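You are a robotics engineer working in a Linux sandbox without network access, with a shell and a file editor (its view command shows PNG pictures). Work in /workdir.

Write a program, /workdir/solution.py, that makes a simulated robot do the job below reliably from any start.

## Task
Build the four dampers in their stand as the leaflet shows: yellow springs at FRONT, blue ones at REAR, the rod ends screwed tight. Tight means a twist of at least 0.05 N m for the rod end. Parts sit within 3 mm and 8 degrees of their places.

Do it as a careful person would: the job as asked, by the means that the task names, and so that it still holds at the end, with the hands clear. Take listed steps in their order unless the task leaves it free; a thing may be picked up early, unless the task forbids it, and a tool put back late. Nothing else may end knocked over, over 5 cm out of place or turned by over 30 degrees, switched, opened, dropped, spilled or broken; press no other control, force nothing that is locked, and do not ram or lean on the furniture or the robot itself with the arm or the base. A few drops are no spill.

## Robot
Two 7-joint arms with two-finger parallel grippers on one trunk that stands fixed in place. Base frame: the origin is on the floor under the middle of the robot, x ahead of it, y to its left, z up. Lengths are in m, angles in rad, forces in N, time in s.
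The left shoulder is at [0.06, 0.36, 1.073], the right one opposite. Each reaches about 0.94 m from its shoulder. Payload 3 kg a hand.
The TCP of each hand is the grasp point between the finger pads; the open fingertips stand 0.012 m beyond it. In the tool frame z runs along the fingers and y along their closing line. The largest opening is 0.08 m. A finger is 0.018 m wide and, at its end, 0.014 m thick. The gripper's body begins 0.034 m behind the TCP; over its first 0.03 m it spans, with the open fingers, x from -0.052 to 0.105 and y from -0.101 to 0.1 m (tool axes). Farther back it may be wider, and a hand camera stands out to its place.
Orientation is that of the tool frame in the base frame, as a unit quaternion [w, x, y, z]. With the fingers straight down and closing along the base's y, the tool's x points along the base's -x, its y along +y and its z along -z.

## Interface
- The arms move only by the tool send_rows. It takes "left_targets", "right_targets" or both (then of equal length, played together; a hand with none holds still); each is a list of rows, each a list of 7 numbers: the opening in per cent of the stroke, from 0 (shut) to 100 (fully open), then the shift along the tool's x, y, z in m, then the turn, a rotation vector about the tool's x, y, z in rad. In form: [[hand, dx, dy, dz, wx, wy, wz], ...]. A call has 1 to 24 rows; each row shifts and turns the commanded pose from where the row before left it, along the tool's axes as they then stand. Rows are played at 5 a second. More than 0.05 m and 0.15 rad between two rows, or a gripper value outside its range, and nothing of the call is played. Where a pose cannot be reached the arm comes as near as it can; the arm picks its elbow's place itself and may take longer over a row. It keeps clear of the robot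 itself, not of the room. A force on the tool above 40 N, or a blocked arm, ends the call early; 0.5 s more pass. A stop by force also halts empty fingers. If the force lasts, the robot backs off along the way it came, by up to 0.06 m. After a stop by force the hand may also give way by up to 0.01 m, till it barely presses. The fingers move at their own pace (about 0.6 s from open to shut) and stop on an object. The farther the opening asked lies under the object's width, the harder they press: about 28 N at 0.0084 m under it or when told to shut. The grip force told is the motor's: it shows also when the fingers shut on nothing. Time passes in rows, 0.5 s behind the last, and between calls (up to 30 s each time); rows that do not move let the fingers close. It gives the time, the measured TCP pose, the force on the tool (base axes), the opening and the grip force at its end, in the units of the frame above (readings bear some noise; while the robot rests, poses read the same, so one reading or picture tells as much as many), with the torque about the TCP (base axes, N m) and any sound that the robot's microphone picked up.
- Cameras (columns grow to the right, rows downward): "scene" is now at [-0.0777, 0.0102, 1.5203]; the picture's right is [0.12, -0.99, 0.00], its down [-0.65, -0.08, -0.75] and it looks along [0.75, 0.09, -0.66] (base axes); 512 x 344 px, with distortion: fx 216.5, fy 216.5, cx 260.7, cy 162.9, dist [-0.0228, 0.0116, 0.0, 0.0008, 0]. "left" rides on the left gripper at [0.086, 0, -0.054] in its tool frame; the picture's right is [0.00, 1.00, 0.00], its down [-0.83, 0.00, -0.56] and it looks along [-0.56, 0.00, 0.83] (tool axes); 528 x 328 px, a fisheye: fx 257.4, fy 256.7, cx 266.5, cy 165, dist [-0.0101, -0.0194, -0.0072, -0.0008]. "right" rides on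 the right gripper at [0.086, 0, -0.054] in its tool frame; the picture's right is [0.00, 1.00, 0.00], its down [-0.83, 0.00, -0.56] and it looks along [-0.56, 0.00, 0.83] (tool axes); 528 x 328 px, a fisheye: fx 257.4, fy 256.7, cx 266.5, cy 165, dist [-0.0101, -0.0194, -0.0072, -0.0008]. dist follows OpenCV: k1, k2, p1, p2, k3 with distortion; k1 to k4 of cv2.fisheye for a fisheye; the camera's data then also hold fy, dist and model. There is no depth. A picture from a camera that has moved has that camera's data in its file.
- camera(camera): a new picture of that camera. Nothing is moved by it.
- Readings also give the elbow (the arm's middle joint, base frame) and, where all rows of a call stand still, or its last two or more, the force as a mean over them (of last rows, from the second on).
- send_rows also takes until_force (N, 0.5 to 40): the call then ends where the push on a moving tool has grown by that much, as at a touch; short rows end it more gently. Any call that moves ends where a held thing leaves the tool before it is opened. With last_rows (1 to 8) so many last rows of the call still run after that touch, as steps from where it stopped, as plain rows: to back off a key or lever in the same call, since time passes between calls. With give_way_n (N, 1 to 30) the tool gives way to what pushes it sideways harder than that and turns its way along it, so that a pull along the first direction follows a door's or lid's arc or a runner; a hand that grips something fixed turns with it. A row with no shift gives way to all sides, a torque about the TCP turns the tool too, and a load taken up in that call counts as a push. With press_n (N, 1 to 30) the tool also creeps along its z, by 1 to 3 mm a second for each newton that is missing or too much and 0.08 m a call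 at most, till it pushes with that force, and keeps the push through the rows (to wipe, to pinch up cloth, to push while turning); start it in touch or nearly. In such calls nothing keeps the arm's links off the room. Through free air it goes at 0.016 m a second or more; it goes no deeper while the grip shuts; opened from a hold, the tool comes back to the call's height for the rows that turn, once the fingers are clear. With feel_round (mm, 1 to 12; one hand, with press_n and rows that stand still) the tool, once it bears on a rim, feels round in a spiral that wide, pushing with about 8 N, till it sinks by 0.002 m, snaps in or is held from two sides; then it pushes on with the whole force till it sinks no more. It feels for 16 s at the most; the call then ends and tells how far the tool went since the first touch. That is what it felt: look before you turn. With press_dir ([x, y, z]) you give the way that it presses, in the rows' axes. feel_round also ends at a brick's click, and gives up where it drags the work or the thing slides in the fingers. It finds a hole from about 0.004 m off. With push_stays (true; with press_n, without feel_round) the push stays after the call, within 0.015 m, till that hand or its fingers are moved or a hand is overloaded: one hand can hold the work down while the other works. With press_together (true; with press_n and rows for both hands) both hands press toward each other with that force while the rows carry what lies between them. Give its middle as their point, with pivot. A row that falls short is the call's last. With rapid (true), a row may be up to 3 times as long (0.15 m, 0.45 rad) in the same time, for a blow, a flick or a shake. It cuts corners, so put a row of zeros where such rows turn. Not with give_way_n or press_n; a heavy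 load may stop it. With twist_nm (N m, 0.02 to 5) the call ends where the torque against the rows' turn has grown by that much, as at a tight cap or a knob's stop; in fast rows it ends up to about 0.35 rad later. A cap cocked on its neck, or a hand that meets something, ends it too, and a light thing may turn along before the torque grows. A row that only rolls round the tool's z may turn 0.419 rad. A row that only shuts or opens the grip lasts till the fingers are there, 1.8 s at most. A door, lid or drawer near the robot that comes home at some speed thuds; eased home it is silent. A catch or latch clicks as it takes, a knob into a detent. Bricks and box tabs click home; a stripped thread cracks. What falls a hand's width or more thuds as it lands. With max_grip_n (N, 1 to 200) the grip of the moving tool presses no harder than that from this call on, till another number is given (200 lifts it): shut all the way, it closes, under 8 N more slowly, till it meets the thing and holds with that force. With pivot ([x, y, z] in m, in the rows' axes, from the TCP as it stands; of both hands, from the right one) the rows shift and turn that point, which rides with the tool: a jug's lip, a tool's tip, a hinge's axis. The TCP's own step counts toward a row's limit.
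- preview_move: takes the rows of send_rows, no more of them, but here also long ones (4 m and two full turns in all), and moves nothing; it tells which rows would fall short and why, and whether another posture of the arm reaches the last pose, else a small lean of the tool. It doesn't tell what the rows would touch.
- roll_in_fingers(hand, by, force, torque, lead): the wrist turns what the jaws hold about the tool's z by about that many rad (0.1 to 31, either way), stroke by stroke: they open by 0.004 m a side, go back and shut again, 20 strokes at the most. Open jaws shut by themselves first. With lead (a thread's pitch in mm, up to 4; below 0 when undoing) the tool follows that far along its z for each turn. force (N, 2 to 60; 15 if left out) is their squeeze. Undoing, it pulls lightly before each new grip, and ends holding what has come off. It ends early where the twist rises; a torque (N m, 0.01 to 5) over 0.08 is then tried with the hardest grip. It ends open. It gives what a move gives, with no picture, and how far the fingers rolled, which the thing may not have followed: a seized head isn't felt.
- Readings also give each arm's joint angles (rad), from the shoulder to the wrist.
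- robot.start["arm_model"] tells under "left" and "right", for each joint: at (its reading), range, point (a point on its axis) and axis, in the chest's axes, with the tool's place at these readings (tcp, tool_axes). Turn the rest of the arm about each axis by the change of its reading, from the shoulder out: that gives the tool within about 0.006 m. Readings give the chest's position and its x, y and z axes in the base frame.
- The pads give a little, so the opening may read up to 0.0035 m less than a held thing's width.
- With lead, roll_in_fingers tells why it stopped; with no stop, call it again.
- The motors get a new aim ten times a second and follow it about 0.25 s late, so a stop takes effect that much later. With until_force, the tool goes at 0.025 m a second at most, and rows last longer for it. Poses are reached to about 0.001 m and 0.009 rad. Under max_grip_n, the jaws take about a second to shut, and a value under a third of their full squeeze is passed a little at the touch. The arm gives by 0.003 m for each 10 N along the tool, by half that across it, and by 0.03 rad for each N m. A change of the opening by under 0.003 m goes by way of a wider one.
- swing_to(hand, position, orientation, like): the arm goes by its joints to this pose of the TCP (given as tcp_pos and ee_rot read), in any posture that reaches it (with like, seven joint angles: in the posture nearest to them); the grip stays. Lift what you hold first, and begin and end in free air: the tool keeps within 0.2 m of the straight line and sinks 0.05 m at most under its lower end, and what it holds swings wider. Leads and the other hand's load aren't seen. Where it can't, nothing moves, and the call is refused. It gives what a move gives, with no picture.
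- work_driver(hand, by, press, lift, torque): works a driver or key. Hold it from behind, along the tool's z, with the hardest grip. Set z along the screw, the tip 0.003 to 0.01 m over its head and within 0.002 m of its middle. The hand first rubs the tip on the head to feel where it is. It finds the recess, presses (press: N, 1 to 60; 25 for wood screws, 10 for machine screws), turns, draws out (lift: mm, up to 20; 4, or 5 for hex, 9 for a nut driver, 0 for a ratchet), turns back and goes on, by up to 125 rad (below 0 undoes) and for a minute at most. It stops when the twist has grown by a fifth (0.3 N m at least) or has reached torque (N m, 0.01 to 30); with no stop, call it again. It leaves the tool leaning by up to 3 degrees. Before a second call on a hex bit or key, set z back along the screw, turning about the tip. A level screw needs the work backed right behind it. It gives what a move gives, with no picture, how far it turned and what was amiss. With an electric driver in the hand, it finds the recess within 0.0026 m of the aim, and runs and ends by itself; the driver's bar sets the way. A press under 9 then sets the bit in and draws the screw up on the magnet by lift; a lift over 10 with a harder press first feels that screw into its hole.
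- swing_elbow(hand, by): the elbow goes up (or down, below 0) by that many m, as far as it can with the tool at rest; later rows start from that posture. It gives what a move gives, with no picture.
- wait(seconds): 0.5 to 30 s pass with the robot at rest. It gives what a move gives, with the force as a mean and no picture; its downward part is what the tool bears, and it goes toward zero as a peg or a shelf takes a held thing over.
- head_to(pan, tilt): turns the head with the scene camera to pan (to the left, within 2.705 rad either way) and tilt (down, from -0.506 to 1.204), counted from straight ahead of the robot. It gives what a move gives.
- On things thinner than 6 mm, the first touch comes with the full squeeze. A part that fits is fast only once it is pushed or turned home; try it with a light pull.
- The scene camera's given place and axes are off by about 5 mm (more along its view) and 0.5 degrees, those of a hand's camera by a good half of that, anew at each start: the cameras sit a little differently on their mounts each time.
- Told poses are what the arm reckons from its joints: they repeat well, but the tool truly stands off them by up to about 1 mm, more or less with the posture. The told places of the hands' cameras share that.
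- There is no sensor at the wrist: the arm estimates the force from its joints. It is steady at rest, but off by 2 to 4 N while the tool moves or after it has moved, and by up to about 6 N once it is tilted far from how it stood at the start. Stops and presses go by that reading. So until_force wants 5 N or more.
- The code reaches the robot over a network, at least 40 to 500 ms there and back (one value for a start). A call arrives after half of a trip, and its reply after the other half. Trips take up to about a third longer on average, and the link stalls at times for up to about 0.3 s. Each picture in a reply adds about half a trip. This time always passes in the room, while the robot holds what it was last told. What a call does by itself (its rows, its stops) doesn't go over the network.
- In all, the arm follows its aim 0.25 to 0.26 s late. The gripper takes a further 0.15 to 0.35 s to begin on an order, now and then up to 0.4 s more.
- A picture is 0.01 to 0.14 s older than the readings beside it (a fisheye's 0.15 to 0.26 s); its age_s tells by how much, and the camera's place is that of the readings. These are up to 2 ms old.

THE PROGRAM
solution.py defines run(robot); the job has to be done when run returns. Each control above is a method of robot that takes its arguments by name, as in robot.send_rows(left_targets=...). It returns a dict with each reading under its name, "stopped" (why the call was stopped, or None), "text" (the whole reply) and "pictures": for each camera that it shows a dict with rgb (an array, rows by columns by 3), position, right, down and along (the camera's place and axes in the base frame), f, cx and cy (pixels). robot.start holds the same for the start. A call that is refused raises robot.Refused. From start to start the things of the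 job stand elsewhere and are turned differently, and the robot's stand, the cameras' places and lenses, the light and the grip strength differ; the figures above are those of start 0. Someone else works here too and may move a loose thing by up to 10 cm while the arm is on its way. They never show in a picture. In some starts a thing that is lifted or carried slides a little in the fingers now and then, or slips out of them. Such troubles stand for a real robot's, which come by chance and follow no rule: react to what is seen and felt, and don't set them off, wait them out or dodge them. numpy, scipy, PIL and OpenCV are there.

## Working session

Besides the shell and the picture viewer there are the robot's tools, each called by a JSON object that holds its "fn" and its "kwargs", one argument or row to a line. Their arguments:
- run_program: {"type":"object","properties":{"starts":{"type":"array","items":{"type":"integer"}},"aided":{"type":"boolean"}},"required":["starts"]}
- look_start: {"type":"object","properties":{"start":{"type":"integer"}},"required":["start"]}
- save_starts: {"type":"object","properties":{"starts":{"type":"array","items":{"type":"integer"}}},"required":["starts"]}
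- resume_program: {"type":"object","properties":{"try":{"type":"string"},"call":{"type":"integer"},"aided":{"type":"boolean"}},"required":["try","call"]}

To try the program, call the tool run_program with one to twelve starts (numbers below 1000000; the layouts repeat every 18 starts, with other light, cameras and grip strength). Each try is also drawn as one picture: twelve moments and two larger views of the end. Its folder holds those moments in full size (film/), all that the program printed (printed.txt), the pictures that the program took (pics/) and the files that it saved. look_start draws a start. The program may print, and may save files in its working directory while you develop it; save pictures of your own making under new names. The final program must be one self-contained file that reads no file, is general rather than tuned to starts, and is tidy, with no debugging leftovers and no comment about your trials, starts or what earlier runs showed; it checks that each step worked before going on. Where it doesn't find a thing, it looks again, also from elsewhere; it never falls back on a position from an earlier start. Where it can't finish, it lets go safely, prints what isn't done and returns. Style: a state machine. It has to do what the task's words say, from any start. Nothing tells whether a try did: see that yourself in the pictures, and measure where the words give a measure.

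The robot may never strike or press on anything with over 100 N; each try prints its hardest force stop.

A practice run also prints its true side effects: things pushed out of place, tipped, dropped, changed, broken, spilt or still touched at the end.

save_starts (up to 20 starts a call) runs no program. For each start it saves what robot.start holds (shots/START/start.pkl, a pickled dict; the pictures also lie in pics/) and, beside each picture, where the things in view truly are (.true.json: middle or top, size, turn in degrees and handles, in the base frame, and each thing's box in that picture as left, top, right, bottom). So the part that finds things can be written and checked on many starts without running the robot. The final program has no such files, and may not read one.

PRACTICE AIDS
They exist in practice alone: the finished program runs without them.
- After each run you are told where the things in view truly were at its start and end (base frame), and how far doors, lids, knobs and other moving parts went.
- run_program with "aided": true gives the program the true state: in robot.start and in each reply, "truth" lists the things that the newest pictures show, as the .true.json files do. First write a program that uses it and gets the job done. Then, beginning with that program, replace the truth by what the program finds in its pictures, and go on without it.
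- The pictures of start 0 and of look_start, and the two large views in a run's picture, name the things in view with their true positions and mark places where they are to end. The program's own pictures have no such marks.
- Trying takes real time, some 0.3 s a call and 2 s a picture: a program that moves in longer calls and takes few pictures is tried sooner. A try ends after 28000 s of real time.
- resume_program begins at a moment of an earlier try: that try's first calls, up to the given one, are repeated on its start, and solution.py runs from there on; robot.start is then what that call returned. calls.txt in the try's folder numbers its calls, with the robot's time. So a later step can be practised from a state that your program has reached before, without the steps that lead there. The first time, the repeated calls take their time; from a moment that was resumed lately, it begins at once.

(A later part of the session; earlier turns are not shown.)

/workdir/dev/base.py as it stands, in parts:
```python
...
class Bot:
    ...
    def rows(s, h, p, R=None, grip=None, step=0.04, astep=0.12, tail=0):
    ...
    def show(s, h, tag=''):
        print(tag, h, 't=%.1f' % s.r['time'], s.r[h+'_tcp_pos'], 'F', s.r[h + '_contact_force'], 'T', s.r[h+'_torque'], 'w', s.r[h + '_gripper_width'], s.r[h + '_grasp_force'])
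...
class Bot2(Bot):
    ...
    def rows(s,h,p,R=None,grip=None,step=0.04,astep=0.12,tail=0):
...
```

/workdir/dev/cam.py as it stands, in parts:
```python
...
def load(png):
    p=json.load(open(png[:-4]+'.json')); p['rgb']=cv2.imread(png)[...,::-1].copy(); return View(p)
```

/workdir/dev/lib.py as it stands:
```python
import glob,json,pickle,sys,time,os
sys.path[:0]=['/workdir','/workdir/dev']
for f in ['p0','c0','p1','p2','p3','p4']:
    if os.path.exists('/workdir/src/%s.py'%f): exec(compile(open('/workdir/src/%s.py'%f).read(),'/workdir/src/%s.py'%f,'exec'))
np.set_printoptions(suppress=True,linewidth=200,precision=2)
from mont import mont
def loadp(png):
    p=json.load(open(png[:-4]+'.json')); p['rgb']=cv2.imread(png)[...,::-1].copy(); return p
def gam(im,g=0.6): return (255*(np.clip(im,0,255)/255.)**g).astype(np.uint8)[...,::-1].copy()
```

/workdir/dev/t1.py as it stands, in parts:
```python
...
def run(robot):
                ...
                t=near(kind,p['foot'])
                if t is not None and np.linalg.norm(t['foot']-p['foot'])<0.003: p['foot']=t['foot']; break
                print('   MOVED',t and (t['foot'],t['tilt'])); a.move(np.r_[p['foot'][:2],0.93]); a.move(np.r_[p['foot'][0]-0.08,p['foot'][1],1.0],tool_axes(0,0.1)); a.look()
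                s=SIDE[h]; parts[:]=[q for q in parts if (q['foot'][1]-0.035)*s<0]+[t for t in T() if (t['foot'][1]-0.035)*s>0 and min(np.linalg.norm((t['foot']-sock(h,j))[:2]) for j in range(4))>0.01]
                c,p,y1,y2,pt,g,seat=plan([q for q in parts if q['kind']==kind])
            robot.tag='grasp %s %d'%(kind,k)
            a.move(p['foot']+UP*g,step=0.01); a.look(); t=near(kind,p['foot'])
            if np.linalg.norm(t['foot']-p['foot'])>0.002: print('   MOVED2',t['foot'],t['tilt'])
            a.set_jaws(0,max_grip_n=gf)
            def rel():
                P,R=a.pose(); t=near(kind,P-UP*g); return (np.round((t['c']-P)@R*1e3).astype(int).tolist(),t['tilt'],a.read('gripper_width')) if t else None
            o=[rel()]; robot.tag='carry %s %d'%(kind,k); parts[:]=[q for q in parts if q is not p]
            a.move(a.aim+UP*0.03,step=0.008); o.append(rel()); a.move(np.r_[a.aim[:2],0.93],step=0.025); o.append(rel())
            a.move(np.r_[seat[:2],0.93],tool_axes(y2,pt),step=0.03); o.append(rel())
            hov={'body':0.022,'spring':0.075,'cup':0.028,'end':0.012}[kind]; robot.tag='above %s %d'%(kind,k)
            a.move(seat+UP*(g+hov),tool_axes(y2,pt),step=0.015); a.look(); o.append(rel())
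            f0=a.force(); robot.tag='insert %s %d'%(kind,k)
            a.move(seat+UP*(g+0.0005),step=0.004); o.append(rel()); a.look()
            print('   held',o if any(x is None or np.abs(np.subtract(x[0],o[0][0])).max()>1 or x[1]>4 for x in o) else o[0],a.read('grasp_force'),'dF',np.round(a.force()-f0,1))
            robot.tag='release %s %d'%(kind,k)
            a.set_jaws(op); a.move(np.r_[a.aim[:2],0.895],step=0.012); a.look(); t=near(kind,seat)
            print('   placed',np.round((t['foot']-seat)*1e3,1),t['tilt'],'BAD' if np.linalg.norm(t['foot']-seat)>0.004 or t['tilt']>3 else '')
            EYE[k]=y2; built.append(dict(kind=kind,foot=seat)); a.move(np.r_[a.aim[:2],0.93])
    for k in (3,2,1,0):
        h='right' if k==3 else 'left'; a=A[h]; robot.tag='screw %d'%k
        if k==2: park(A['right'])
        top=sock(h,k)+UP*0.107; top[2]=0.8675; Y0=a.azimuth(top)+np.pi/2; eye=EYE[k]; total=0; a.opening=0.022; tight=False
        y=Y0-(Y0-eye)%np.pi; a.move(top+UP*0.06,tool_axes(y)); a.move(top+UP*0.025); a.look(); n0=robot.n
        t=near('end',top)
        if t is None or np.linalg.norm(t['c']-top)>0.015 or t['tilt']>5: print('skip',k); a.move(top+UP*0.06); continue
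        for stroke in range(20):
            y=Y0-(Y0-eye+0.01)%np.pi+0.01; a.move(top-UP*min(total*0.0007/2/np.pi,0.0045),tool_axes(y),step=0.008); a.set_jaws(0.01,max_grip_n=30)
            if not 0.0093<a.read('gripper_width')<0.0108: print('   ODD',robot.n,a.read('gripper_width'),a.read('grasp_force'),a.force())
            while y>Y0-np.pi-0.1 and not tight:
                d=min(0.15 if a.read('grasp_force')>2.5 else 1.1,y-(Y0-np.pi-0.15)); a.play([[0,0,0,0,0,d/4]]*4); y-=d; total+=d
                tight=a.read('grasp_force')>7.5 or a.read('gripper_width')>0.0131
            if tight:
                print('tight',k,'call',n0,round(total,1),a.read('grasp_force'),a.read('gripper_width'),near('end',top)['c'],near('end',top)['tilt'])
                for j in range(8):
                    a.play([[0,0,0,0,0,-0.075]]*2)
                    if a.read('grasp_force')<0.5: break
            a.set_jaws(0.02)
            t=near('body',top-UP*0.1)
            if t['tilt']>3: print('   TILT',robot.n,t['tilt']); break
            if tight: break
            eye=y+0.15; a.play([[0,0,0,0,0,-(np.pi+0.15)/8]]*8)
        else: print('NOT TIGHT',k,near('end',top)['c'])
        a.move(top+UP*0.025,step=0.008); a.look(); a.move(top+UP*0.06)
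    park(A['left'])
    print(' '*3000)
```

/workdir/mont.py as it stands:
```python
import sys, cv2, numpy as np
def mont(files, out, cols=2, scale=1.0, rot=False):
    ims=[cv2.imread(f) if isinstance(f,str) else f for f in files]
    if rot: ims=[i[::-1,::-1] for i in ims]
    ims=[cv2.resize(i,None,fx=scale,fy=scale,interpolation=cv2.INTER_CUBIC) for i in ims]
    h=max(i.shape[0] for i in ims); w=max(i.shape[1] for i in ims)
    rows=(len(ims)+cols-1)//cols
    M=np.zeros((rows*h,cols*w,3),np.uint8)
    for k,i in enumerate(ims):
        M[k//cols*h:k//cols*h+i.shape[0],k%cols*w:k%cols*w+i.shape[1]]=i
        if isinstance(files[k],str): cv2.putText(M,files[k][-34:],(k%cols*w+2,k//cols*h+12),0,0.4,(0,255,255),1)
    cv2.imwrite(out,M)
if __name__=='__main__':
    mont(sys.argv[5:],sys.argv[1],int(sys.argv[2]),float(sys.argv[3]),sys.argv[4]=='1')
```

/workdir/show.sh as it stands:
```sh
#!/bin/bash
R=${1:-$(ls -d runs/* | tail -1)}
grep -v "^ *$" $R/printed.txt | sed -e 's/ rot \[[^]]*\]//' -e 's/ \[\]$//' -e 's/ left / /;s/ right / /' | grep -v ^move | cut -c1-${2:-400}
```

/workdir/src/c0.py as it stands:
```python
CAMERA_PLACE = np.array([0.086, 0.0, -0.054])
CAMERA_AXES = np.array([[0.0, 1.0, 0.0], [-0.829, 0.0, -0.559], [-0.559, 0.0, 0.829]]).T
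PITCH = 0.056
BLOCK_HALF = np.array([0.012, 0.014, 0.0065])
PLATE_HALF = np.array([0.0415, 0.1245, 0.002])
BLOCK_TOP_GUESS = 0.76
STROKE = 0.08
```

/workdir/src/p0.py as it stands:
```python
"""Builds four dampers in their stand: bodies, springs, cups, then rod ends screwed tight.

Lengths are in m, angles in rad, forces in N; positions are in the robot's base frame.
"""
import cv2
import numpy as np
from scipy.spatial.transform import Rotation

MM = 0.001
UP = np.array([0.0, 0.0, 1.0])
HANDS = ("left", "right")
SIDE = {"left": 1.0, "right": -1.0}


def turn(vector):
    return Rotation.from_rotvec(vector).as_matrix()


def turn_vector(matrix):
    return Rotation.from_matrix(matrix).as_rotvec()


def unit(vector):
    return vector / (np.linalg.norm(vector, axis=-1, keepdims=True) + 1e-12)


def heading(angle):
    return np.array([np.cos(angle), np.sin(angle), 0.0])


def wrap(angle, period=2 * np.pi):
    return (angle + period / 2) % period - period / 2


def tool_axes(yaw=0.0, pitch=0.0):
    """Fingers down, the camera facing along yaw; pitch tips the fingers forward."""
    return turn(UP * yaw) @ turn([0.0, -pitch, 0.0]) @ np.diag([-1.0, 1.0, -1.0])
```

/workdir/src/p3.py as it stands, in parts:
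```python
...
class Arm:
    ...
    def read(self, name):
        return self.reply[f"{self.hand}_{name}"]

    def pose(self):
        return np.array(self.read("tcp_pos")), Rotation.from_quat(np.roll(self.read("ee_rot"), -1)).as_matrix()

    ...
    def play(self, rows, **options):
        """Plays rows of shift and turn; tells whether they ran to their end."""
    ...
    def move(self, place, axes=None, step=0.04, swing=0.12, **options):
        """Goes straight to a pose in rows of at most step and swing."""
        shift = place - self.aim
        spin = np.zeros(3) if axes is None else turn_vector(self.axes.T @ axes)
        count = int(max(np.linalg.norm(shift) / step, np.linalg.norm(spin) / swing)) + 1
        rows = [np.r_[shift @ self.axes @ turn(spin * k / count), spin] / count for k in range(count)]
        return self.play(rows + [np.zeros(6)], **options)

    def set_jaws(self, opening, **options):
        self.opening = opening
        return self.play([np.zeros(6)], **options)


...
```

```bash
cd /workdir && cat >> dev/lib.py <<'EOF'
def log(run):
    run=glob.glob('/workdir/runs/*%s'%run)[-1] if not run.startswith('/') else run
    L=[]
    with open(run+'/log.pkl','rb') as f:
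        while True:
            try: L.append(pickle.load(f))
            except EOFError: return L
def tnear(d,name,p):
    T=[t for t in d.get('truth',[]) if name in t['name']]
    return min(T,key=lambda t:np.linalg.norm(np.array(t['centre'])-p),default=None)
def dump(L,a,b,names=('body','end')):
    for d in L:
        if not a<=d['n']<=b or d['call']=='camera': continue
        h='left' if 'left_targets' in d['kw'] or d['kw'].get('hand')=='left' else 'right'; rows=np.array(d['kw'].get(h+'_targets',[[0]*7])); p=np.array(d[h+'_tcp_pos'])
        T=[tnear(d,n,p) for n in names]
        print(d['n'],'ask %.1f'%(rows[0,0]*.8),'roll %.2f'%rows[:,6].sum(),'w %.1f'%(d[h+'_gripper_width']*1e3),d[h+'_grasp_force'],p*1e3,d[h+'_contact_force'],*[t and (np.round(np.array(t['centre'])*1e3).astype(int).tolist(),t['yaw'],t['tilt']) for t in T],'STOP' if d['stopped'] else '')
EOF
python3 - <<'EOF'
exec(open('/workdir/dev/lib.py').read())
L=log('023_start3'); dump(L,338,356); print(); dump(L,417,424); print();dump(L,452,465)
L=log('023_start5'); print(); dump(L,428,434); print(); dump(L,400,409)
L=log('023_start7'); print(); dump(L,402,416)
EOF
```

```text
338 ask 20.0 roll 0.00 w 19.9 0.0 [764.8 -50.  866.6] [-1.2, 1.1, -1.2] ([765, -49, 797], -95.0, 0) ([765, -49, 855], -60.0, 0) 
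339 ask 20.0 roll -3.29 w 19.9 0.0 [764.8 -49.5 866.8] [0.1, -0.6, -0.8] ([765, -49, 797], -95.0, 0) ([765, -49, 855], -60.0, 0) 
340 ask 20.0 roll -0.00 w 19.9 0.1 [764.9 -50.  866.5] [-0.5, 0.8, -0.9] ([765, -49, 797], -95.0, 0) ([765, -49, 855], -60.0, 0) 
341 ask 10.0 roll 0.00 w 10.1 0.0 [764.9 -50.  866.5] [-0.3, 0.9, -0.9] ([765, -49, 797], -95.0, 0) ([765, -49, 855], -60.0, 0) 
342 ask 10.0 roll 1.10 w 10.3 0.2 [765.1 -50.  865.8] [-1.7, 0.5, -1.8] ([765, -49, 798], -95.0, 0) ([766, -49, 855], -113.0, 0) 
343 ask 10.0 roll 1.10 w 10.3 0.9 [765.  -49.5 866. ] [-0.2, 0.9, -0.3] ([765, -49, 798], -95.0, 0) ([766, -49, 854], -176.0, 0) 
344 ask 10.0 roll 1.09 w 10.3 0.5 [765.2 -49.7 866. ] [0.1, 0.5, -0.1] ([765, -49, 798], -96.0, 0) ([765, -50, 854], 122.0, 1) 
345 ask 20.0 roll 0.00 w 20.3 0.0 [765.2 -49.7 865.9] [0.0, 0.3, -1.6] ([765, -49, 797], -95.0, 0) ([765, -49, 854], 122.0, 0) 
346 ask 20.0 roll -3.29 w 20.3 0.1 [764.6 -49.  866.6] [0.2, 1.1, 0.2] ([765, -49, 797], -95.0, 0) ([765, -49, 854], 122.0, 0) 
347 ask 20.0 roll 0.00 w 20.3 0.1 [764.5 -50.4 865.3] [0.2, 0.0, -1.1] ([765, -49, 797], -95.0, 0) ([765, -49, 854], 122.0, 0) 
348 ask 10.0 roll 0.00 w 10.3 0.2 [765.2 -50.5 866.1] [0.2, 0.4, -0.5] ([765, -49, 797], -95.0, 0) ([765, -49, 854], 122.0, 0) 
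349 ask 10.0 roll 1.10 w 8.4 19.9 [765.1 -50.4 865.7] [-0.7, 1.3, -0.7] ([765, -49, 798], -92.0, 0) ([765, -50, 854], 60.0, 0) 
350 ask 10.0 roll -0.15 w 10.3 0.1 [765.  -50.2 865.7] [-1.4, -0.5, -1.2] ([765, -49, 797], -92.0, 0) ([765, -49, 854], 60.0, 0) 
351 ask 20.0 roll 0.00 w 20.1 0.0 [765.  -50.2 865.6] [-1.7, -0.8, -1.4] ([765, -49, 797], -92.0, 0) ([765, -49, 854], 60.0, 0) 
352 ask 20.0 roll 0.00 w 20.1 0.2 [765.6 -49.1 892.9] [0.6, -0.7, -0.1] ([765, -49, 797], -92.0, 0) ([765, -49, 854], 60.0, 0) 
354 ask 20.0 roll 0.00 w 20.1 0.0 [765.3 -49.5 927.8] [-1.4, 0.4, -0.3] ([765, -49, 797], -92.0, 0) ([765, -49, 854], 60.0, 0) 
355 ask 20.0 roll 1.03 w 20.1 0.1 [ 499.4 -450.5  999.8] [-0.3, 0.1, -0.8] ([765, -49, 797], -92.0, 0) ([765, -49, 854], 60.0, 0) 
356 ask 22.0 roll 0.00 w 21.5 0.2 [763.6   6.9 927.2] [1.7, 0.1, -1.6] ([765, 6, 797], -90.0, 0) ([765, 6, 856], -180.0, 0) 

418 ask 22.0 roll 0.00 w 22.2 0.1 [764.1  62.6 867.5] [1.3, 0.6, -0.2] ([765, 62, 797], -90.0, 0) ([765, 62, 856], 180.0, 0) 
419 ask 10.0 roll 0.00 w 10.3 0.1 [764.2  62.7 867.7] [1.4, 0.3, 0.0] ([765, 63, 798], -90.0, 0) ([765, 63, 856], 180.0, 0) 
420 ask 10.0 roll 1.10 w 8.4 20.3 [764.2  63.3 868. ] [1.5, 0.8, 0.2] ([765, 63, 798], -96.0, 0) ([765, 63, 856], 126.0, 0) 
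421 ask 10.0 roll -0.15 w 10.1 0.2 [764.4  63.  868. ] [1.7, -0.9, -0.1] ([765, 63, 797], -95.0, 0) ([765, 63, 856], 127.0, 0) 
422 ask 20.0 roll 0.00 w 19.9 0.1 [764.4  63.  868. ] [1.6, -0.8, 0.1] ([765, 63, 797], -95.0, 0) ([765, 63, 856], 127.0, 0) 
423 ask 20.0 roll 0.00 w 19.9 0.0 [763.9  63.1 893.2] [1.6, -0.9, -0.8] ([765, 63, 797], -95.0, 0) ([765, 63, 856], 127.0, 0) 

452 ask 10.0 roll 1.10 w 10.4 1.6 [764.3 118.8 866.9] [1.3, -0.4, -0.6] ([765, 119, 798], -96.0, 0) ([764, 119, 855], 26.0, 0) 
453 ask 10.0 roll 1.10 w 12.9 6.1 [764.5 118.9 867. ] [1.0, 0.7, 0.7] ([765, 119, 798], -95.0, 0) ([765, 119, 855], -15.0, 0) 
454 ask 10.0 roll 0.15 w 12.9 6.3 [764.4 118.7 867.1] [-0.9, 0.7, -0.5] ([765, 119, 798], -95.0, 0) ([765, 119, 855], -24.0, 0) 
455 ask 10.0 roll 0.15 w 12.7 7.7 [764.5 119.1 867. ] [-0.2, 0.5, 0.9] ([765, 119, 798], -96.0, 0) ([765, 119, 855], -33.0, 0) 
456 ask 10.0 roll -0.15 w 12.7 7.7 [764.4 118.8 867. ] [0.1, 0.7, 1.6] ([765, 119, 797], -87.0, 0) ([765, 119, 855], -24.0, 0) 
457 ask 10.0 roll -0.15 w 12.7 8.1 [764.5 118.8 867. ] [1.0, 1.0, 1.0] ([765, 119, 798], -85.0, 0) ([765, 119, 855], -16.0, 0) 
458 ask 10.0 roll -0.15 w 12.7 7.7 [764.6 119.3 867.1] [0.4, -0.1, 0.5] ([765, 119, 798], -84.0, 0) ([765, 119, 855], -7.0, 0) 
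459 ask 10.0 roll -0.15 w 12.7 7.9 [764.5 119.3 867.1] [0.5, -0.5, 0.3] ([765, 119, 798], -84.0, 0) ([765, 119, 855], 2.0, 0) 
460 ask 10.0 roll -0.15 w 12.7 8.3 [764.8 119.2 867.1] [1.6, -0.5, 0.8] ([765, 119, 798], -85.0, 0) ([765, 119, 855], 9.0, 0) 
461 ask 10.0 roll -0.15 w 12.5 7.2 [764.5 119.4 867.1] [1.6, -0.5, -0.4] ([765, 119, 798], -85.0, 0) ([765, 120, 855], 17.0, 0) 
462 ask 10.0 roll -0.15 w 12.5 7.7 [764.4 119.2 867.1] [1.6, 0.1, 1.3] ([765, 119, 798], -84.0, 0) ([765, 119, 855], 26.0, 0) 
463 ask 10.0 roll -0.15 w 22.8 2.0 [764.5 119.2 866.9] [0.1, -0.4, 0.5] ([765, 119, 797], -89.0, 0) ([765, 119, 855], 2.0, 0) STOP
464 ask 20.0 roll 0.00 w 20.3 0.1 [764.5 119.2 867. ] [-0.1, -0.5, 0.5] ([765, 119, 797], -89.0, 0) ([765, 119, 855], 2.0, 0) 
465 ask 20.0 roll 0.00 w 20.3 0.0 [764.3 119.  892.9] [1.8, 0.7, -1.4] ([765, 119, 797], -89.0, 0) ([765, 119, 855], 2.0, 0) 

428 ask 20.0 roll 0.00 w 19.8 0.0 [765.3   7.3 868.1] [0.1, -0.5, -0.7] ([765, 7, 797], -95.0, 0) ([765, 7, 855], 68.0, 0) 
429 ask 20.0 roll -3.29 w 19.8 0.1 [765.4   6.7 867.7] [-1.0, -0.6, -0.1] ([765, 7, 797], -95.0, 0) ([765, 7, 855], 68.0, 0) 
430 ask 20.0 roll 0.00 w 19.8 0.0 [765.4   6.9 867.7] [-1.1, -0.7, -0.3] ([765, 7, 797], -95.0, 0) ([765, 7, 855], 68.0, 0) 
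431 ask 10.0 roll 0.00 w 18.4 0.0 [765.4   6.8 867.7] [-0.6, -1.0, -0.4] ([765, 7, 797], -95.0, 0) ([765, 7, 855], 68.0, 0) 
432 ask 10.0 roll 1.10 w 9.7 0.1 [765.1   6.9 867.4] [-1.7, -0.1, -2.2] ([765, 7, 798], -92.0, 0) ([765, 7, 855], 10.0, 0) 
433 ask 10.0 roll 1.10 w 9.9 0.7 [765.1   7.  867.7] [-1.1, -2.4, -1.1] ([765, 7, 798], -96.0, 0) ([765, 7, 855], -49.0, 0) 
434 ask 10.0 roll 1.09 w 9.7 0.3 [765.2   7.1 867.6] [-2.2, -1.6, -1.1] ([765, 7, 798], -96.0, 1) ([765, 8, 855], -112.0, 1) 

400 ask 20.0 roll 0.00 w 20.1 0.1 [765.2 -49.5 863.2] [0.2, -2.9, -0.5] ([765, -49, 797], -95.0, 0) ([765, -49, 852], -48.0, 0) 
401 ask 20.0 roll -3.29 w 20.1 0.1 [764.8 -49.5 863.3] [-0.5, -0.3, 0.5] ([765, -49, 797], -95.0, 0) ([765, -49, 852], -48.0, 0) 
402 ask 20.0 roll -0.00 w 20.1 0.0 [765.1 -50.  862.7] [-1.0, -0.2, 0.2] ([765, -49, 797], -95.0, 0) ([765, -49, 852], -48.0, 0) 
403 ask 10.0 roll 0.00 w 12.9 0.1 [765.4 -50.2 862.7] [0.2, 0.2, 1.3] ([765, -49, 797], -95.0, 0) ([765, -49, 852], -55.0, 0) 
404 ask 10.0 roll 1.10 w 12.9 12.5 [765.1 -50.4 862.5] [-0.6, -1.4, -1.0] ([765, -49, 798], -98.0, 1) ([766, -49, 852], -83.0, 1) 
405 ask 10.0 roll -0.15 w 12.9 12.7 [765.  -50.1 862.5] [-0.8, -0.6, -0.7] ([765, -49, 798], -90.0, 1) ([766, -49, 852], -75.0, 1) 
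406 ask 10.0 roll -0.15 w 12.7 11.9 [765.2 -50.7 862.4] [-0.1, -1.1, 0.6] ([765, -49, 798], -85.0, 0) ([766, -49, 852], -70.0, 0) 
407 ask 10.0 roll -0.15 w 10.8 3.8 [764.9 -50.2 862. ] [-0.1, -0.2, -0.6] ([765, -49, 798], -96.0, 0) ([765, -49, 852], -81.0, 0) 
408 ask 10.0 roll -0.15 w 10.1 0.2 [765.3 -50.2 863.1] [-0.2, -1.4, 0.5] ([765, -49, 798], -95.0, 0) ([766, -49, 852], -80.0, 0) STOP
409 ask 20.0 roll 0.00 w 20.1 0.2 [765.3 -50.2 863.1] [-0.1, -1.4, 0.5] ([765, -49, 797], -95.0, 0) ([765, -49, 852], -80.0, 0) 

402 ask 20.0 roll 0.00 w 20.3 0.1 [765.3  62.9 867. ] [-2.2, -1.9, 0.5] ([765, 63, 797], -86.0, 0) ([765, 63, 855], -95.0, 0) 
403 ask 20.0 roll -3.29 w 20.3 0.0 [765.7  63.1 867.4] [-1.2, 0.5, -1.5] ([765, 63, 797], -86.0, 0) ([765, 63, 855], -95.0, 0) 
404 ask 20.0 roll 0.00 w 20.3 0.0 [765.8  63.3 867.1] [-3.0, -1.1, 1.3] ([765, 63, 797], -86.0, 0) ([765, 63, 855], -95.0, 0) 
405 ask 10.0 roll 0.00 w 10.6 0.0 [765.7  63.2 867.1] [-2.2, -0.9, -0.7] ([765, 63, 797], -91.0, 0) ([765, 63, 855], -103.0, 0) 
406 ask 10.0 roll 1.10 w 9.7 0.2 [765.4  62.8 866.5] [-3.1, -0.5, 0.5] ([765, 63, 798], -95.0, 1) ([765, 62, 855], -163.0, 1) 
407 ask 10.0 roll 1.10 w 9.9 0.8 [765.5  63.2 866.6] [-3.0, -1.3, -2.1] ([765, 63, 798], -96.0, 1) ([765, 62, 855], 135.0, 1) 
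408 ask 10.0 roll 1.09 w 9.9 1.1 [765.6  62.4 866.5] [-1.5, -0.1, -0.5] ([765, 62, 798], -96.0, 1) ([765, 61, 855], 72.0, 1) 
409 ask 20.0 roll 0.00 w 19.8 0.1 [765.5  63.2 866.7] [-2.9, -0.3, 0.2] ([765, 63, 797], -95.0, 0) ([765, 63, 855], 72.0, 0) 
410 ask 20.0 roll -3.29 w 19.8 0.1 [765.2  62.9 866.6] [-3.4, 0.2, -0.4] ([765, 63, 797], -95.0, 0) ([765, 63, 855], 72.0, 0) 
411 ask 20.0 roll -0.01 w 19.8 0.2 [765.2  62.9 866.7] [-2.0, 0.7, -0.5] ([765, 63, 797], -95.0, 0) ([765, 63, 855], 72.0, 0) 
412 ask 10.0 roll 0.00 w 9.7 0.0 [765.2  62.9 866.7] [-1.7, 1.0, -0.9] ([765, 63, 798], -95.0, 0) ([765, 63, 855], 72.0, 0) 
413 ask 10.0 roll 1.10 w 9.9 0.7 [765.1  63.1 866.7] [-3.0, -0.7, -1.1] ([766, 63, 798], -95.0, 1) ([766, 62, 855], 18.0, 1) 
414 ask 10.0 roll 1.10 w 9.9 1.1 [765.8  63.3 866.4] [-1.5, 0.7, -0.9] ([765, 62, 798], -95.0, 1) ([766, 61, 855], -46.0, 1) 
415 ask 10.0 roll 1.09 w 9.9 0.2 [765.8  63.3 866.6] [-3.5, -1.3, 0.1] ([765, 62, 798], -95.0, 1) ([764, 61, 855], -107.0, 1) 
416 ask 20.0 roll 0.00 w 19.8 0.1 [765.6  63.2 866.5] [-3.2, 0.5, -2.0] ([769, 75, 799], -89.0, 16) ([774, 89, 854], -102.0, 16) 
```

```bash
cd /workdir && python3 - <<'EOF'
exec(open('/workdir/dev/lib.py').read())
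ims=[]
for run,tag,names in(('023_start6','cup 3',('body','cup')),('023_start7','end 2',('body','end')),('022_start1','spring 1',('damper spring',)),('022_start1','spring 3',('damper spring',)),('022_start2','spring 3',('damper spring',))):
    L=log(run); N=[d['n'] for d in L if d['tag'].endswith(tag)]; print(run,tag); dump(L,N[3],N[-3] if 'spring' not in tag else N[9],names)
    ims+=[gam(d['pic']['rgb'][::-1,::-1][0:230,130:394]) for d in L if d['n'] in N and d['call']=='camera'][1:]
mont(ims,'tmp/a.png',4,1.4)
EOF
```

```text
023_start6 cup 3
227 ask 34.0 roll 0.00 w 34.3 0.0 [ 659.3 -322.   765.1] [1.2, -1.3, 0.4] ([765, -49, 797], -90.0, 0) ([659, -322, 758], -116.0, 0) 
229 ask 0.0 roll 0.00 w 24.0 18.0 [ 659.2 -322.1  765.2] [1.4, -1.3, -0.3] ([765, -49, 797], -90.0, 0) ([659, -322, 758], -116.0, 0) 
230 ask 0.0 roll 0.00 w 24.0 17.6 [ 659.4 -321.2  795.3] [0.7, -0.2, -0.4] ([765, -49, 797], -90.0, 0) ([659, -321, 788], -116.0, 0) 
231 ask 0.0 roll 0.00 w 24.0 17.8 [ 659.1 -321.5  930.2] [1.2, -0.3, -0.7] ([765, -49, 797], -90.0, 0) ([659, -322, 923], -116.0, 0) 
232 ask 0.0 roll 0.07 w 24.0 18.6 [765.2 -47.9 930.6] [1.3, -0.8, -0.5] ([765, -49, 797], -90.0, 0) ([765, -48, 924], -119.0, 0) 
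233 ask 0.0 roll 0.00 w 24.0 18.2 [765.5 -49.5 868.1] [1.0, -0.4, -1.5] ([765, -49, 797], -90.0, 0) ([765, -50, 861], -119.0, 0) 
235 ask 0.0 roll 0.00 w 24.0 18.3 [765.7 -49.3 842.1] [-0.4, -0.1, 3.7] ([766, -49, 798], -90.0, 0) ([766, -50, 835], -119.0, 0) 
237 ask 34.0 roll 0.00 w 34.0 0.1 [765.5 -49.8 840.5] [0.6, -1.0, 0.4] ([755, -49, 799], -90.0, 13) ([747, -49, 833], -119.0, 13) 
238 ask 34.0 roll 0.00 w 34.0 0.0 [765.3 -49.7 894.8] [0.5, -0.8, -0.6] ([755, -49, 799], -90.0, 13) ([747, -49, 833], -119.0, 13) 
023_start7 end 2
278 ask 22.0 roll 0.00 w 22.6 0.1 [ 699.7 -214.8  772.9] [-1.2, -0.4, 0.3] ([765, -49, 797], -91.0, 0) ([700, -215, 765], -67.0, 0) 
280 ask 0.0 roll 0.00 w 8.7 17.3 [ 699.7 -214.9  773.2] [-1.6, -0.5, 0.0] ([765, -49, 797], -91.0, 0) ([699, -215, 765], -67.0, 3) 
281 ask 0.0 roll 0.00 w 8.7 18.5 [ 700.1 -214.8  804.1] [-0.3, -0.3, 0.1] ([765, -49, 797], -91.0, 0) ([699, -215, 796], -67.0, 3) 
282 ask 0.0 roll 0.00 w 8.7 18.0 [ 699.9 -214.8  929.2] [-0.2, 0.5, 0.4] ([765, -49, 797], -91.0, 0) ([699, -215, 921], -67.0, 4) 
283 ask 0.0 roll -1.17 w 8.7 18.3 [764.2   8.5 929.7] [-2.6, -0.2, -0.3] ([765, 7, 797], -90.0, 0) ([763, 8, 921], 0.0, 3) 
284 ask 0.0 roll 0.00 w 8.7 18.5 [764.7   8.  876.5] [-0.8, 0.6, 0.6] ([765, 7, 797], -90.0, 0) ([764, 7, 868], 0.0, 3) 
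286 ask 0.0 roll 0.00 w 8.7 18.1 [764.9   8.3 867.3] [-1.3, -0.3, 3.0] ([766, 7, 798], -90.0, 0) ([764, 8, 859], 0.0, 3) 
288 ask 22.0 roll 0.00 w 21.9 0.0 [765.2   7.9 865.1] [-1.4, 0.6, 0.4] ([765, 7, 797], -90.0, 0) ([765, 63, 856], -4.0, 0) 
289 ask 22.0 roll 0.00 w 21.9 0.0 [765.4   8.1 894. ] [-1.3, -0.5, -0.3] ([765, 7, 797], -90.0, 0) ([765, 63, 856], -4.0, 0) 
022_start1 spring 1
107 ask 34.0 roll 0.00 w 33.8 0.1 [733.7 309.2 793.1] [0.6, 0.9, 1.0] ([734, 309, 778], -126.0, 0) 
109 ask 0.0 roll 0.00 w 23.6 14.5 [733.7 309.2 793.2] [0.8, 0.8, 0.7] ([734, 309, 778], -126.0, 1) 
110 ask 0.0 roll 0.00 w 22.6 12.7 [734.  309.  823.7] [-0.1, 0.4, 0.6] ([733, 309, 789], -119.0, 1) 
111 ask 0.0 roll 0.00 w 22.6 12.9 [733.7 308.8 930.6] [-0.2, -0.2, 0.9] ([732, 309, 896], -119.0, 1) 
112 ask 0.0 roll 0.07 w 22.6 13.4 [764.8  62.  929.9] [-0.9, 0.2, 0.6] ([764, 62, 895], -123.0, 1) 
113 ask 0.0 roll -0.00 w 22.6 13.0 [765.1  62.  894.5] [-1.0, 0.1, 1.3] ([764, 62, 860], -123.0, 1) 
022_start1 spring 3
141 ask 34.0 roll 0.00 w 34.4 0.0 [655.9 202.5 794.2] [-0.6, 1.4, 1.3] ([656, 202, 778], -126.0, 0) 
143 ask 0.0 roll 0.00 w 23.6 13.3 [655.9 202.4 794.3] [-0.5, 1.3, 1.0] ([656, 203, 778], -125.0, 0) 
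144 ask 0.0 roll 0.00 w 0.0 0.1 [656.  202.6 825.1] [-0.4, 1.2, 0.3] ([655, 201, 778], -120.0, 0) STOP
145 ask 0.0 roll 0.00 w 0.0 0.1 [655.9 203.4 930.6] [0.7, 1.3, 0.6] ([655, 201, 778], -120.0, 0) 
146 ask 0.0 roll 0.24 w 0.0 0.2 [765.4 -49.5 930.4] [-0.5, 1.6, 0.5] ([764, 62, 804], -123.0, 0) 
147 ask 0.0 roll -0.00 w 0.0 0.2 [765.  -50.1 895.6] [-0.2, 0.6, 0.0] ([764, 62, 804], -123.0, 0) 
022_start2 spring 3
141 ask 34.0 roll 0.00 w 34.5 0.0 [702.5 276.  794. ] [-0.5, -0.8, -0.7] ([703, 276, 778], -73.0, 0) 
143 ask 0.0 roll 0.00 w 23.5 13.6 [702.5 276.1 794.1] [-0.5, -0.5, -1.0] ([703, 276, 778], -73.0, 0) 
144 ask 0.0 roll 0.00 w 23.5 13.2 [702.3 275.8 824.9] [-0.1, -0.4, -1.7] ([703, 275, 809], -73.0, 0) 
145 ask 0.0 roll 0.00 w 23.5 13.8 [702.5 276.4 929.7] [-0.3, -0.5, -1.6] ([703, 276, 914], -73.0, 0) 
146 ask 0.0 roll 0.12 w 0.0 0.0 [743.7  55.9 928.8] [-0.1, -2.2, -1.3] ([764, 62, 804], -50.0, 0) STOP
147 ask 0.0 roll 0.04 w 0.0 0.0 [766.4 -46.6 895.2] [0.7, 0.7, -0.3] ([764, 62, 804], -50.0, 0) 
```

View /workdir/tmp/a.png

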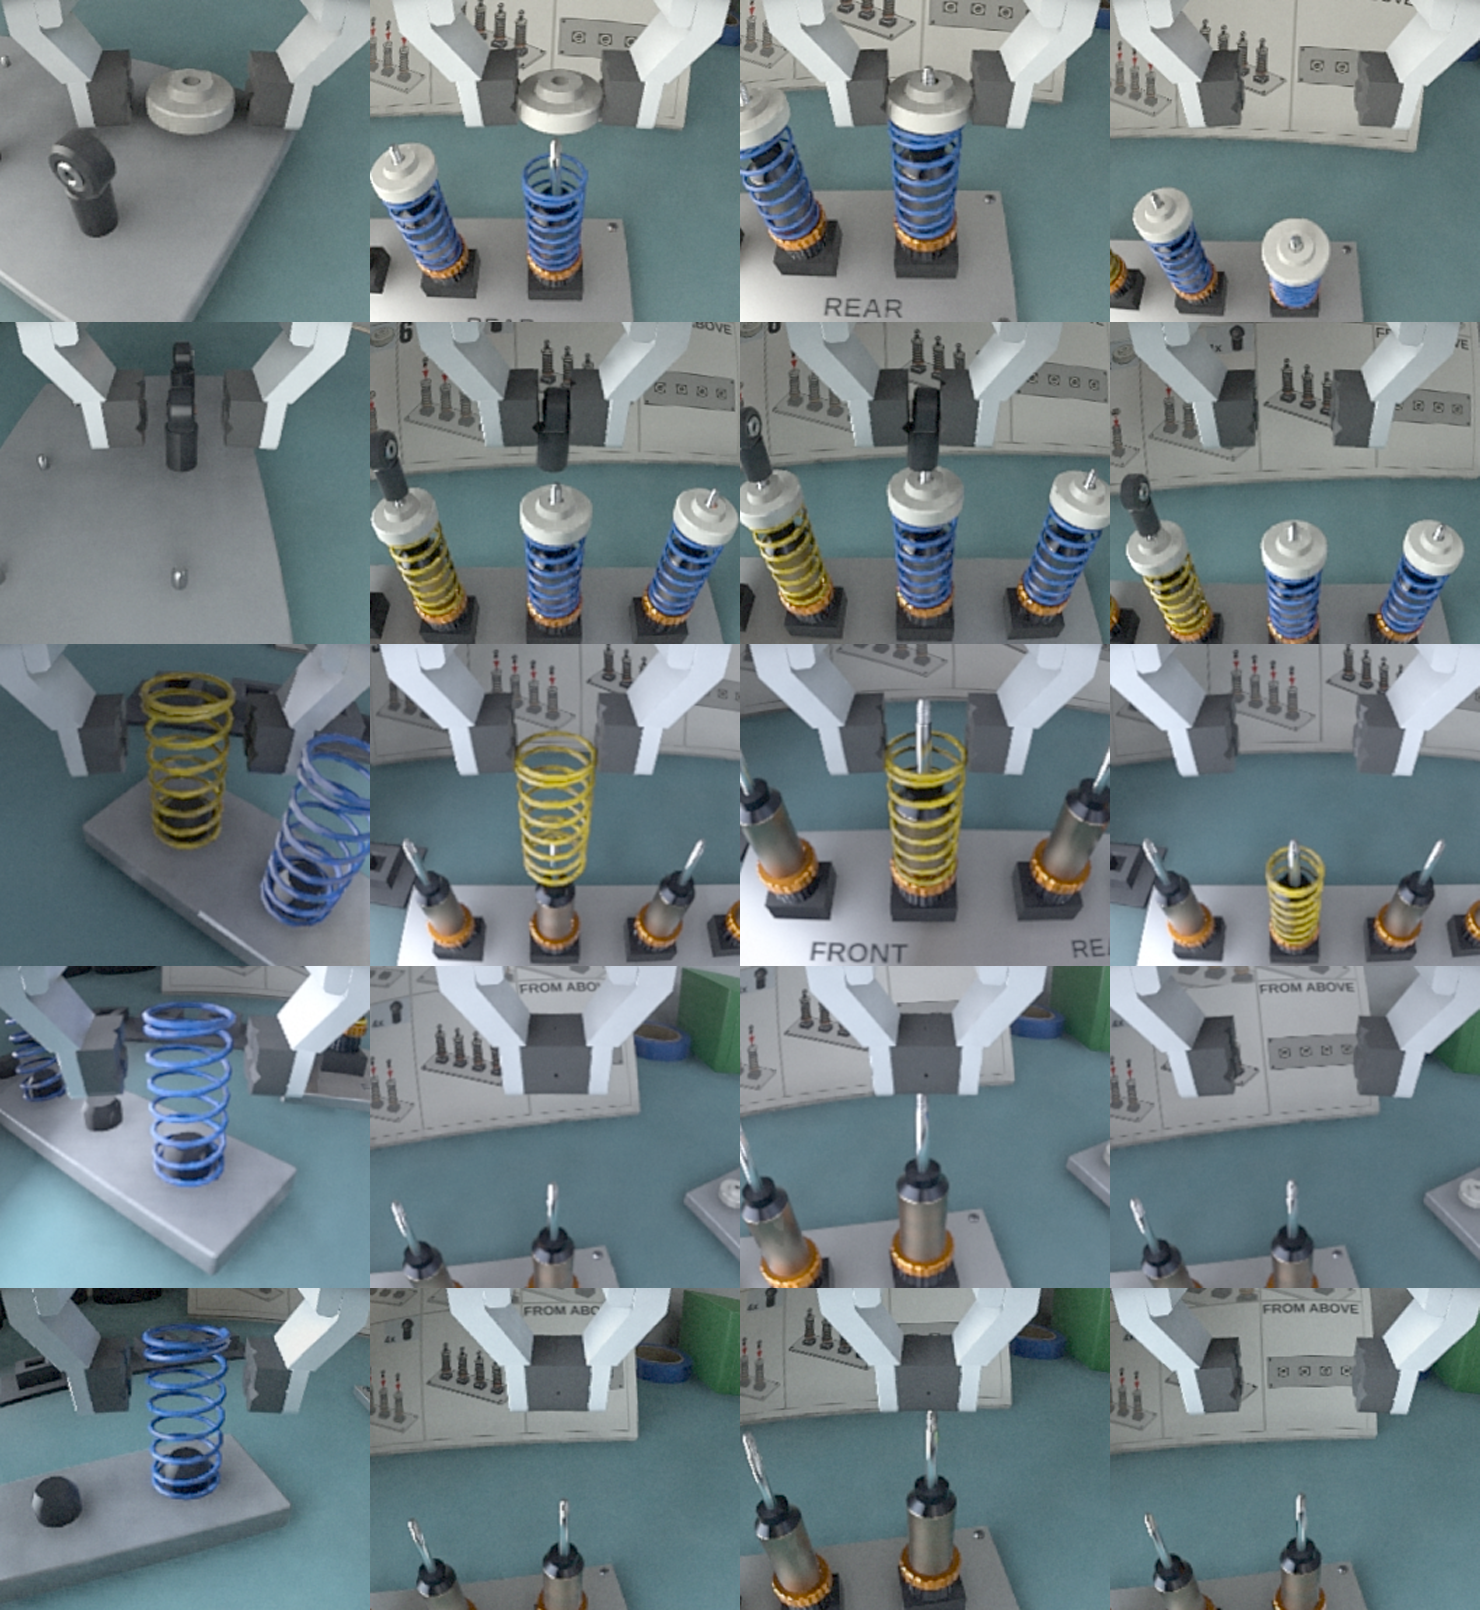

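```bash
cd /workdir && python3 - <<'EOF'
s=open('dev/t1.py').read()
s=s.replace("a.set_jaws(0,max_grip_n=gf)","a.set_jaws({'body':0.009,'spring':0.018,'cup':0.019,'end':0.004}[kind])").replace("a.set_jaws(0.01,max_grip_n=30)","a.set_jaws(0.01)")
s=s.replace("            a.set_jaws(0.02)\n","            a.play([[0,0,0,0,0,-0.04]]*3); a.set_jaws(0.02)\n").replace("-(np.pi+0.15)/8","-(np.pi+0.03)/8")
s=s.replace("            robot.tag='release","""            for dx,dy in((0.8,0),(-0.8,0),(0,0.8),(0,-0.8),(.8,.8),(-.8,-.8),(.8,-.8),(-.8,.8)):
                high=a.pose()[0][2]-seat[2]-g
                if high<0.0016: break
                print('   HIGH',round(high*1e3,1),robot.n); a.move(a.aim+UP*0.006); a.move(seat+UP*(g+0.0065)+[dx*MM,dy*MM,0]); a.move(a.aim-UP*0.006,step=0.002)
            robot.tag='release""")
s=s.replace("0.0093<a.read","0.0091<a.read")
open('dev/t1.py','w').write(s)
EOF
cat src/p0.py src/c0.py src/p1.py src/p3.py dev/t1.py > solution.py; python3 -c "import ast;ast.parse(open('solution.py').read())"
cat > sum.sh <<'EOF'
#!/bin/bash
P=$(ls -d runs/* | tail -1 | sed 's/_start.*//')
for R in ${P}_*; do echo $R; ./show.sh $R 250 | grep -E "STOP|MOVED|held \[|BAD|ODD|TILT|ight |TIGHT|skip|Error|HIGH|cost ([2-9]|[0-9][0-9])" | sed 's/the commanded pose.*//'; done
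EOF
chmod +x sum.sh
```

```text
(no output)
```

{"fn": "run_program", "kwargs": {
  "starts": [1,2,7,9],
  "aided": true
}}

```text
start 1: the program ran to its end; ended at 1083 s after 649 calls; force stops 0; side effects: none; picture: runs/024_start1/film.png
truly, at the start (base frame, m): damper body middle [0.837, 0.321, 0.793], turned -98.0 degrees; damper spring middle [0.734, 0.309, 0.778], turned -126.0 degrees; spring cup middle [0.824, -0.196, 0.758], turned -72.0 degrees; damper body middle [0.831, 0.277, 0.793], turned -98.0 degrees; damper spring middle [0.682, 0.237, 0.778], turned -126.0 degrees; spring cup middle [0.837, -0.238, 0.758], turned -72.0 degrees; damper body middle [0.825, 0.234, 0.793], turned -98.0 degrees; damper spring middle [0.656, 0.202, 0.778], turned -126.0 degrees; spring cup middle [0.851, -0.28, 0.758], turned -72.0 degrees; damper body middle [0.82, 0.19, 0.793], turned -98.0 degrees; damper spring middle [0.708, 0.273, 0.778], turned -126.0 degrees; spring cup middle [0.864, -0.322, 0.758], turned -72.0 degrees; rod end middle [0.782, -0.209, 0.765], turned -72.0 degrees; rod end middle [0.795, -0.251, 0.765], turned -72.0 degrees; rod end middle [0.809, -0.293, 0.765], turned -72.0 degrees; rod end middle [0.822, -0.335, 0.765], turned -72.0 degrees
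truly, at the end (base frame, m): damper body middle [0.765, -0.049, 0.797], turned -95.0 degrees; damper spring middle [0.779, 0.284, 0.752], turned -5.0 degrees; spring cup middle [0.765, 0.063, 0.823], turned -83.0 degrees; damper body middle [0.767, 0.016, 0.799], turned -90.0 degrees; damper spring middle [0.765, 0.118, 0.786], turned -130.0 degrees; spring cup middle [0.765, 0.119, 0.814], turned -24.0 degrees; damper body middle [0.765, 0.062, 0.797], turned -95.0 degrees; damper spring middle [0.765, -0.049, 0.804], turned -120.0 degrees; spring cup middle [0.769, 0.023, 0.833], turned -37.0 degrees; damper body middle [0.819, 0.191, 0.793], turned -102.0 degrees; damper spring middle [0.768, 0.018, 0.805], turned -125.0 degrees; spring cup middle [0.765, -0.049, 0.832], turned -41.0 degrees; rod end middle [0.765, 0.119, 0.834], turned 20.0 degrees; rod end middle [0.765, 0.062, 0.852], turned 13.0 degrees; rod end middle [0.77, 0.027, 0.853], turned 73.0 degrees; rod end middle [0.765, -0.049, 0.852], turned -71.0 degrees

start 2: the program ran to its end; ended at 795 s after 602 calls; force stops 0; side effects: none; picture: runs/024_start2/film.png
truly, at the start (base frame, m): damper body middle [0.833, 0.368, 0.793], turned -69.0 degrees; damper spring middle [0.664, 0.403, 0.778], turned -73.0 degrees; spring cup middle [0.66, -0.11, 0.758], turned -75.0 degrees; damper body middle [0.849, 0.327, 0.793], turned -69.0 degrees; damper spring middle [0.69, 0.318, 0.778], turned -73.0 degrees; spring cup middle [0.672, -0.153, 0.758], turned -75.0 degrees; damper body middle [0.864, 0.286, 0.793], turned -69.0 degrees; damper spring middle [0.703, 0.276, 0.778], turned -73.0 degrees; spring cup middle [0.684, -0.195, 0.758], turned -75.0 degrees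; damper body middle [0.88, 0.245, 0.793], turned -69.0 degrees; damper spring middle [0.677, 0.36, 0.778], turned -73.0 degrees; spring cup middle [0.695, -0.238, 0.758], turned -75.0 degrees; rod end middle [0.618, -0.122, 0.765], turned -75.0 degrees; rod end middle [0.629, -0.164, 0.765], turned -75.0 degrees; rod end middle [0.641, -0.207, 0.765], turned -75.0 degrees; rod end middle [0.653, -0.249, 0.765], turned -75.0 degrees
truly, at the end (base frame, m): damper body middle [0.765, -0.049, 0.797], turned -89.0 degrees; damper spring middle [0.766, 0.062, 0.786], turned -50.0 degrees; spring cup middle [0.765, 0.119, 0.832], turned -28.0 degrees; damper body middle [0.765, 0.007, 0.797], turned -95.0 degrees; damper spring middle [0.764, 0.118, 0.804], turned -61.0 degrees; spring cup middle [0.766, 0.062, 0.814], turned -58.0 degrees; damper body middle [0.863, 0.287, 0.793], turned -73.0 degrees; damper spring middle [0.764, -0.05, 0.804], turned -83.0 degrees; spring cup middle [0.765, 0.007, 0.832], turned -58.0 degrees; damper body middle [0.765, 0.119, 0.797], turned -95.0 degrees; damper spring middle [0.765, 0.006, 0.804], turned -78.0 degrees; spring cup middle [0.765, -0.05, 0.832], turned -83.0 degrees; rod end middle [0.765, 0.119, 0.852], turned -30.0 degrees; rod end middle [0.765, 0.063, 0.834], turned 0.0 degrees; rod end middle [0.765, 0.007, 0.852], turned -36.0 degrees; rod end middle [0.765, -0.049, 0.855], turned 59.0 degrees

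start 7: the program ran to its end; ended at 686 s after 476 calls; force stops 0; side effects: none; picture: runs/024_start7/film.png
truly, at the start (base frame, m): damper body middle [0.75, 0.404, 0.793], turned -83.0 degrees; damper spring middle [0.635, 0.328, 0.778], turned -105.0 degrees; spring cup middle [0.707, -0.116, 0.758], turned -67.0 degrees; damper body middle [0.756, 0.36, 0.793], turned -83.0 degrees; damper spring middle [0.612, 0.244, 0.778], turned -105.0 degrees; spring cup middle [0.724, -0.157, 0.758], turned -67.0 degrees; damper body middle [0.761, 0.317, 0.793], turned -83.0 degrees; damper spring middle [0.6, 0.201, 0.778], turned -105.0 degrees; spring cup middle [0.741, -0.197, 0.758], turned -67.0 degrees; damper body middle [0.766, 0.273, 0.793], turned -83.0 degrees; damper spring middle [0.623, 0.286, 0.778], turned -105.0 degrees; spring cup middle [0.758, -0.238, 0.758], turned -67.0 degrees; rod end middle [0.666, -0.133, 0.765], turned -67.0 degrees; rod end middle [0.683, -0.174, 0.765], turned -67.0 degrees; rod end middle [0.7, -0.214, 0.765], turned -67.0 degrees; rod end middle [0.717, -0.255, 0.765], turned -67.0 degrees
truly, at the end (base frame, m): damper body middle [0.765, -0.049, 0.797], turned -94.0 degrees; damper spring middle [0.766, 0.063, 0.804], turned -129.0 degrees; spring cup middle [0.767, 0.135, 0.833], turned -16.0 degrees; damper body middle [0.762, -0.005, 0.799], turned -90.0 degrees; damper spring middle [0.767, 0.13, 0.805], turned -124.0 degrees; spring cup middle [0.76, -0.015, 0.833], turned -59.0 degrees; damper body middle [0.765, 0.063, 0.797], turned -90.0 degrees; damper spring middle [0.764, -0.049, 0.804], turned -128.0 degrees; spring cup middle [0.766, 0.062, 0.832], turned -50.0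 degrees; damper body middle [0.766, 0.127, 0.799], turned -90.0 degrees; damper spring middle [0.762, -0.008, 0.805], turned -126.0 degrees; spring cup middle [0.765, -0.049, 0.832], turned -79.0 degrees; rod end middle [0.767, 0.139, 0.856], turned 80.0 degrees; rod end middle [0.649, 0.103, 0.745], turned 139.0 degrees; rod end middle [0.759, -0.021, 0.855], turned 71.0 degrees; rod end middle [0.765, -0.049, 0.853], turned -121.0 degrees

start 9: the program ran to its end; ended at 1024 s after 717 calls; force stops 16, the hardest at 59 N; side effects: none; picture: runs/024_start9/film.png
truly, at the start (base frame, m): damper body middle [0.829, 0.405, 0.793], turned -81.0 degrees; damper spring middle [0.664, 0.3, 0.778], turned -78.0 degrees; spring cup middle [0.867, -0.22, 0.758], turned -100.0 degrees; damper body middle [0.836, 0.361, 0.793], turned -81.0 degrees; damper spring middle [0.681, 0.213, 0.778], turned -78.0 degrees; spring cup middle [0.859, -0.264, 0.758], turned -100.0 degrees; damper body middle [0.843, 0.318, 0.793], turned -81.0 degrees; damper spring middle [0.69, 0.17, 0.778], turned -78.0 degrees; spring cup middle [0.851, -0.307, 0.758], turned -100.0 degrees; damper body middle [0.849, 0.274, 0.793], turned -81.0 degrees; damper spring middle [0.673, 0.257, 0.778], turned -78.0 degrees; spring cup middle [0.843, -0.35, 0.758], turned -100.0 degrees; rod end middle [0.824, -0.213, 0.765], turned -100.0 degrees; rod end middle [0.816, -0.256, 0.765], turned -100.0 degrees; rod end middle [0.808, -0.299, 0.765], turned -100.0 degrees; rod end middle [0.8, -0.342, 0.765], turned -100.0 degrees
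truly, at the end (base frame, m): damper body middle [0.765, -0.06, 0.799], turned -90.0 degrees; damper spring middle [0.765, 0.063, 0.804], turned -58.0 degrees; spring cup middle [0.766, 0.119, 0.832], turned -105.0 degrees; damper body middle [0.765, 0.006, 0.797], turned -90.0 degrees; damper spring middle [0.766, 0.119, 0.804], turned -56.0 degrees; spring cup middle [0.765, 0.063, 0.832], turned -137.0 degrees; damper body middle [0.765, 0.063, 0.797], turned -95.0 degrees; damper spring middle [0.765, -0.061, 0.806], turned -95.0 degrees; spring cup middle [0.765, -0.068, 0.833], turned -106.0 degrees; damper body middle [0.765, 0.119, 0.797], turned -95.0 degrees; damper spring middle [0.764, 0.006, 0.804], turned -79.0 degrees; spring cup middle [0.765, 0.006, 0.832], turned -129.0 degrees; rod end middle [0.765, 0.119, 0.852], turned 136.0 degrees; rod end middle [0.765, 0.063, 0.852], turned 112.0 degrees; rod end middle [0.765, 0.006, 0.856], turned -177.0 degrees; rod end middle [0.765, -0.074, 0.852], turned 138.0 degrees
```

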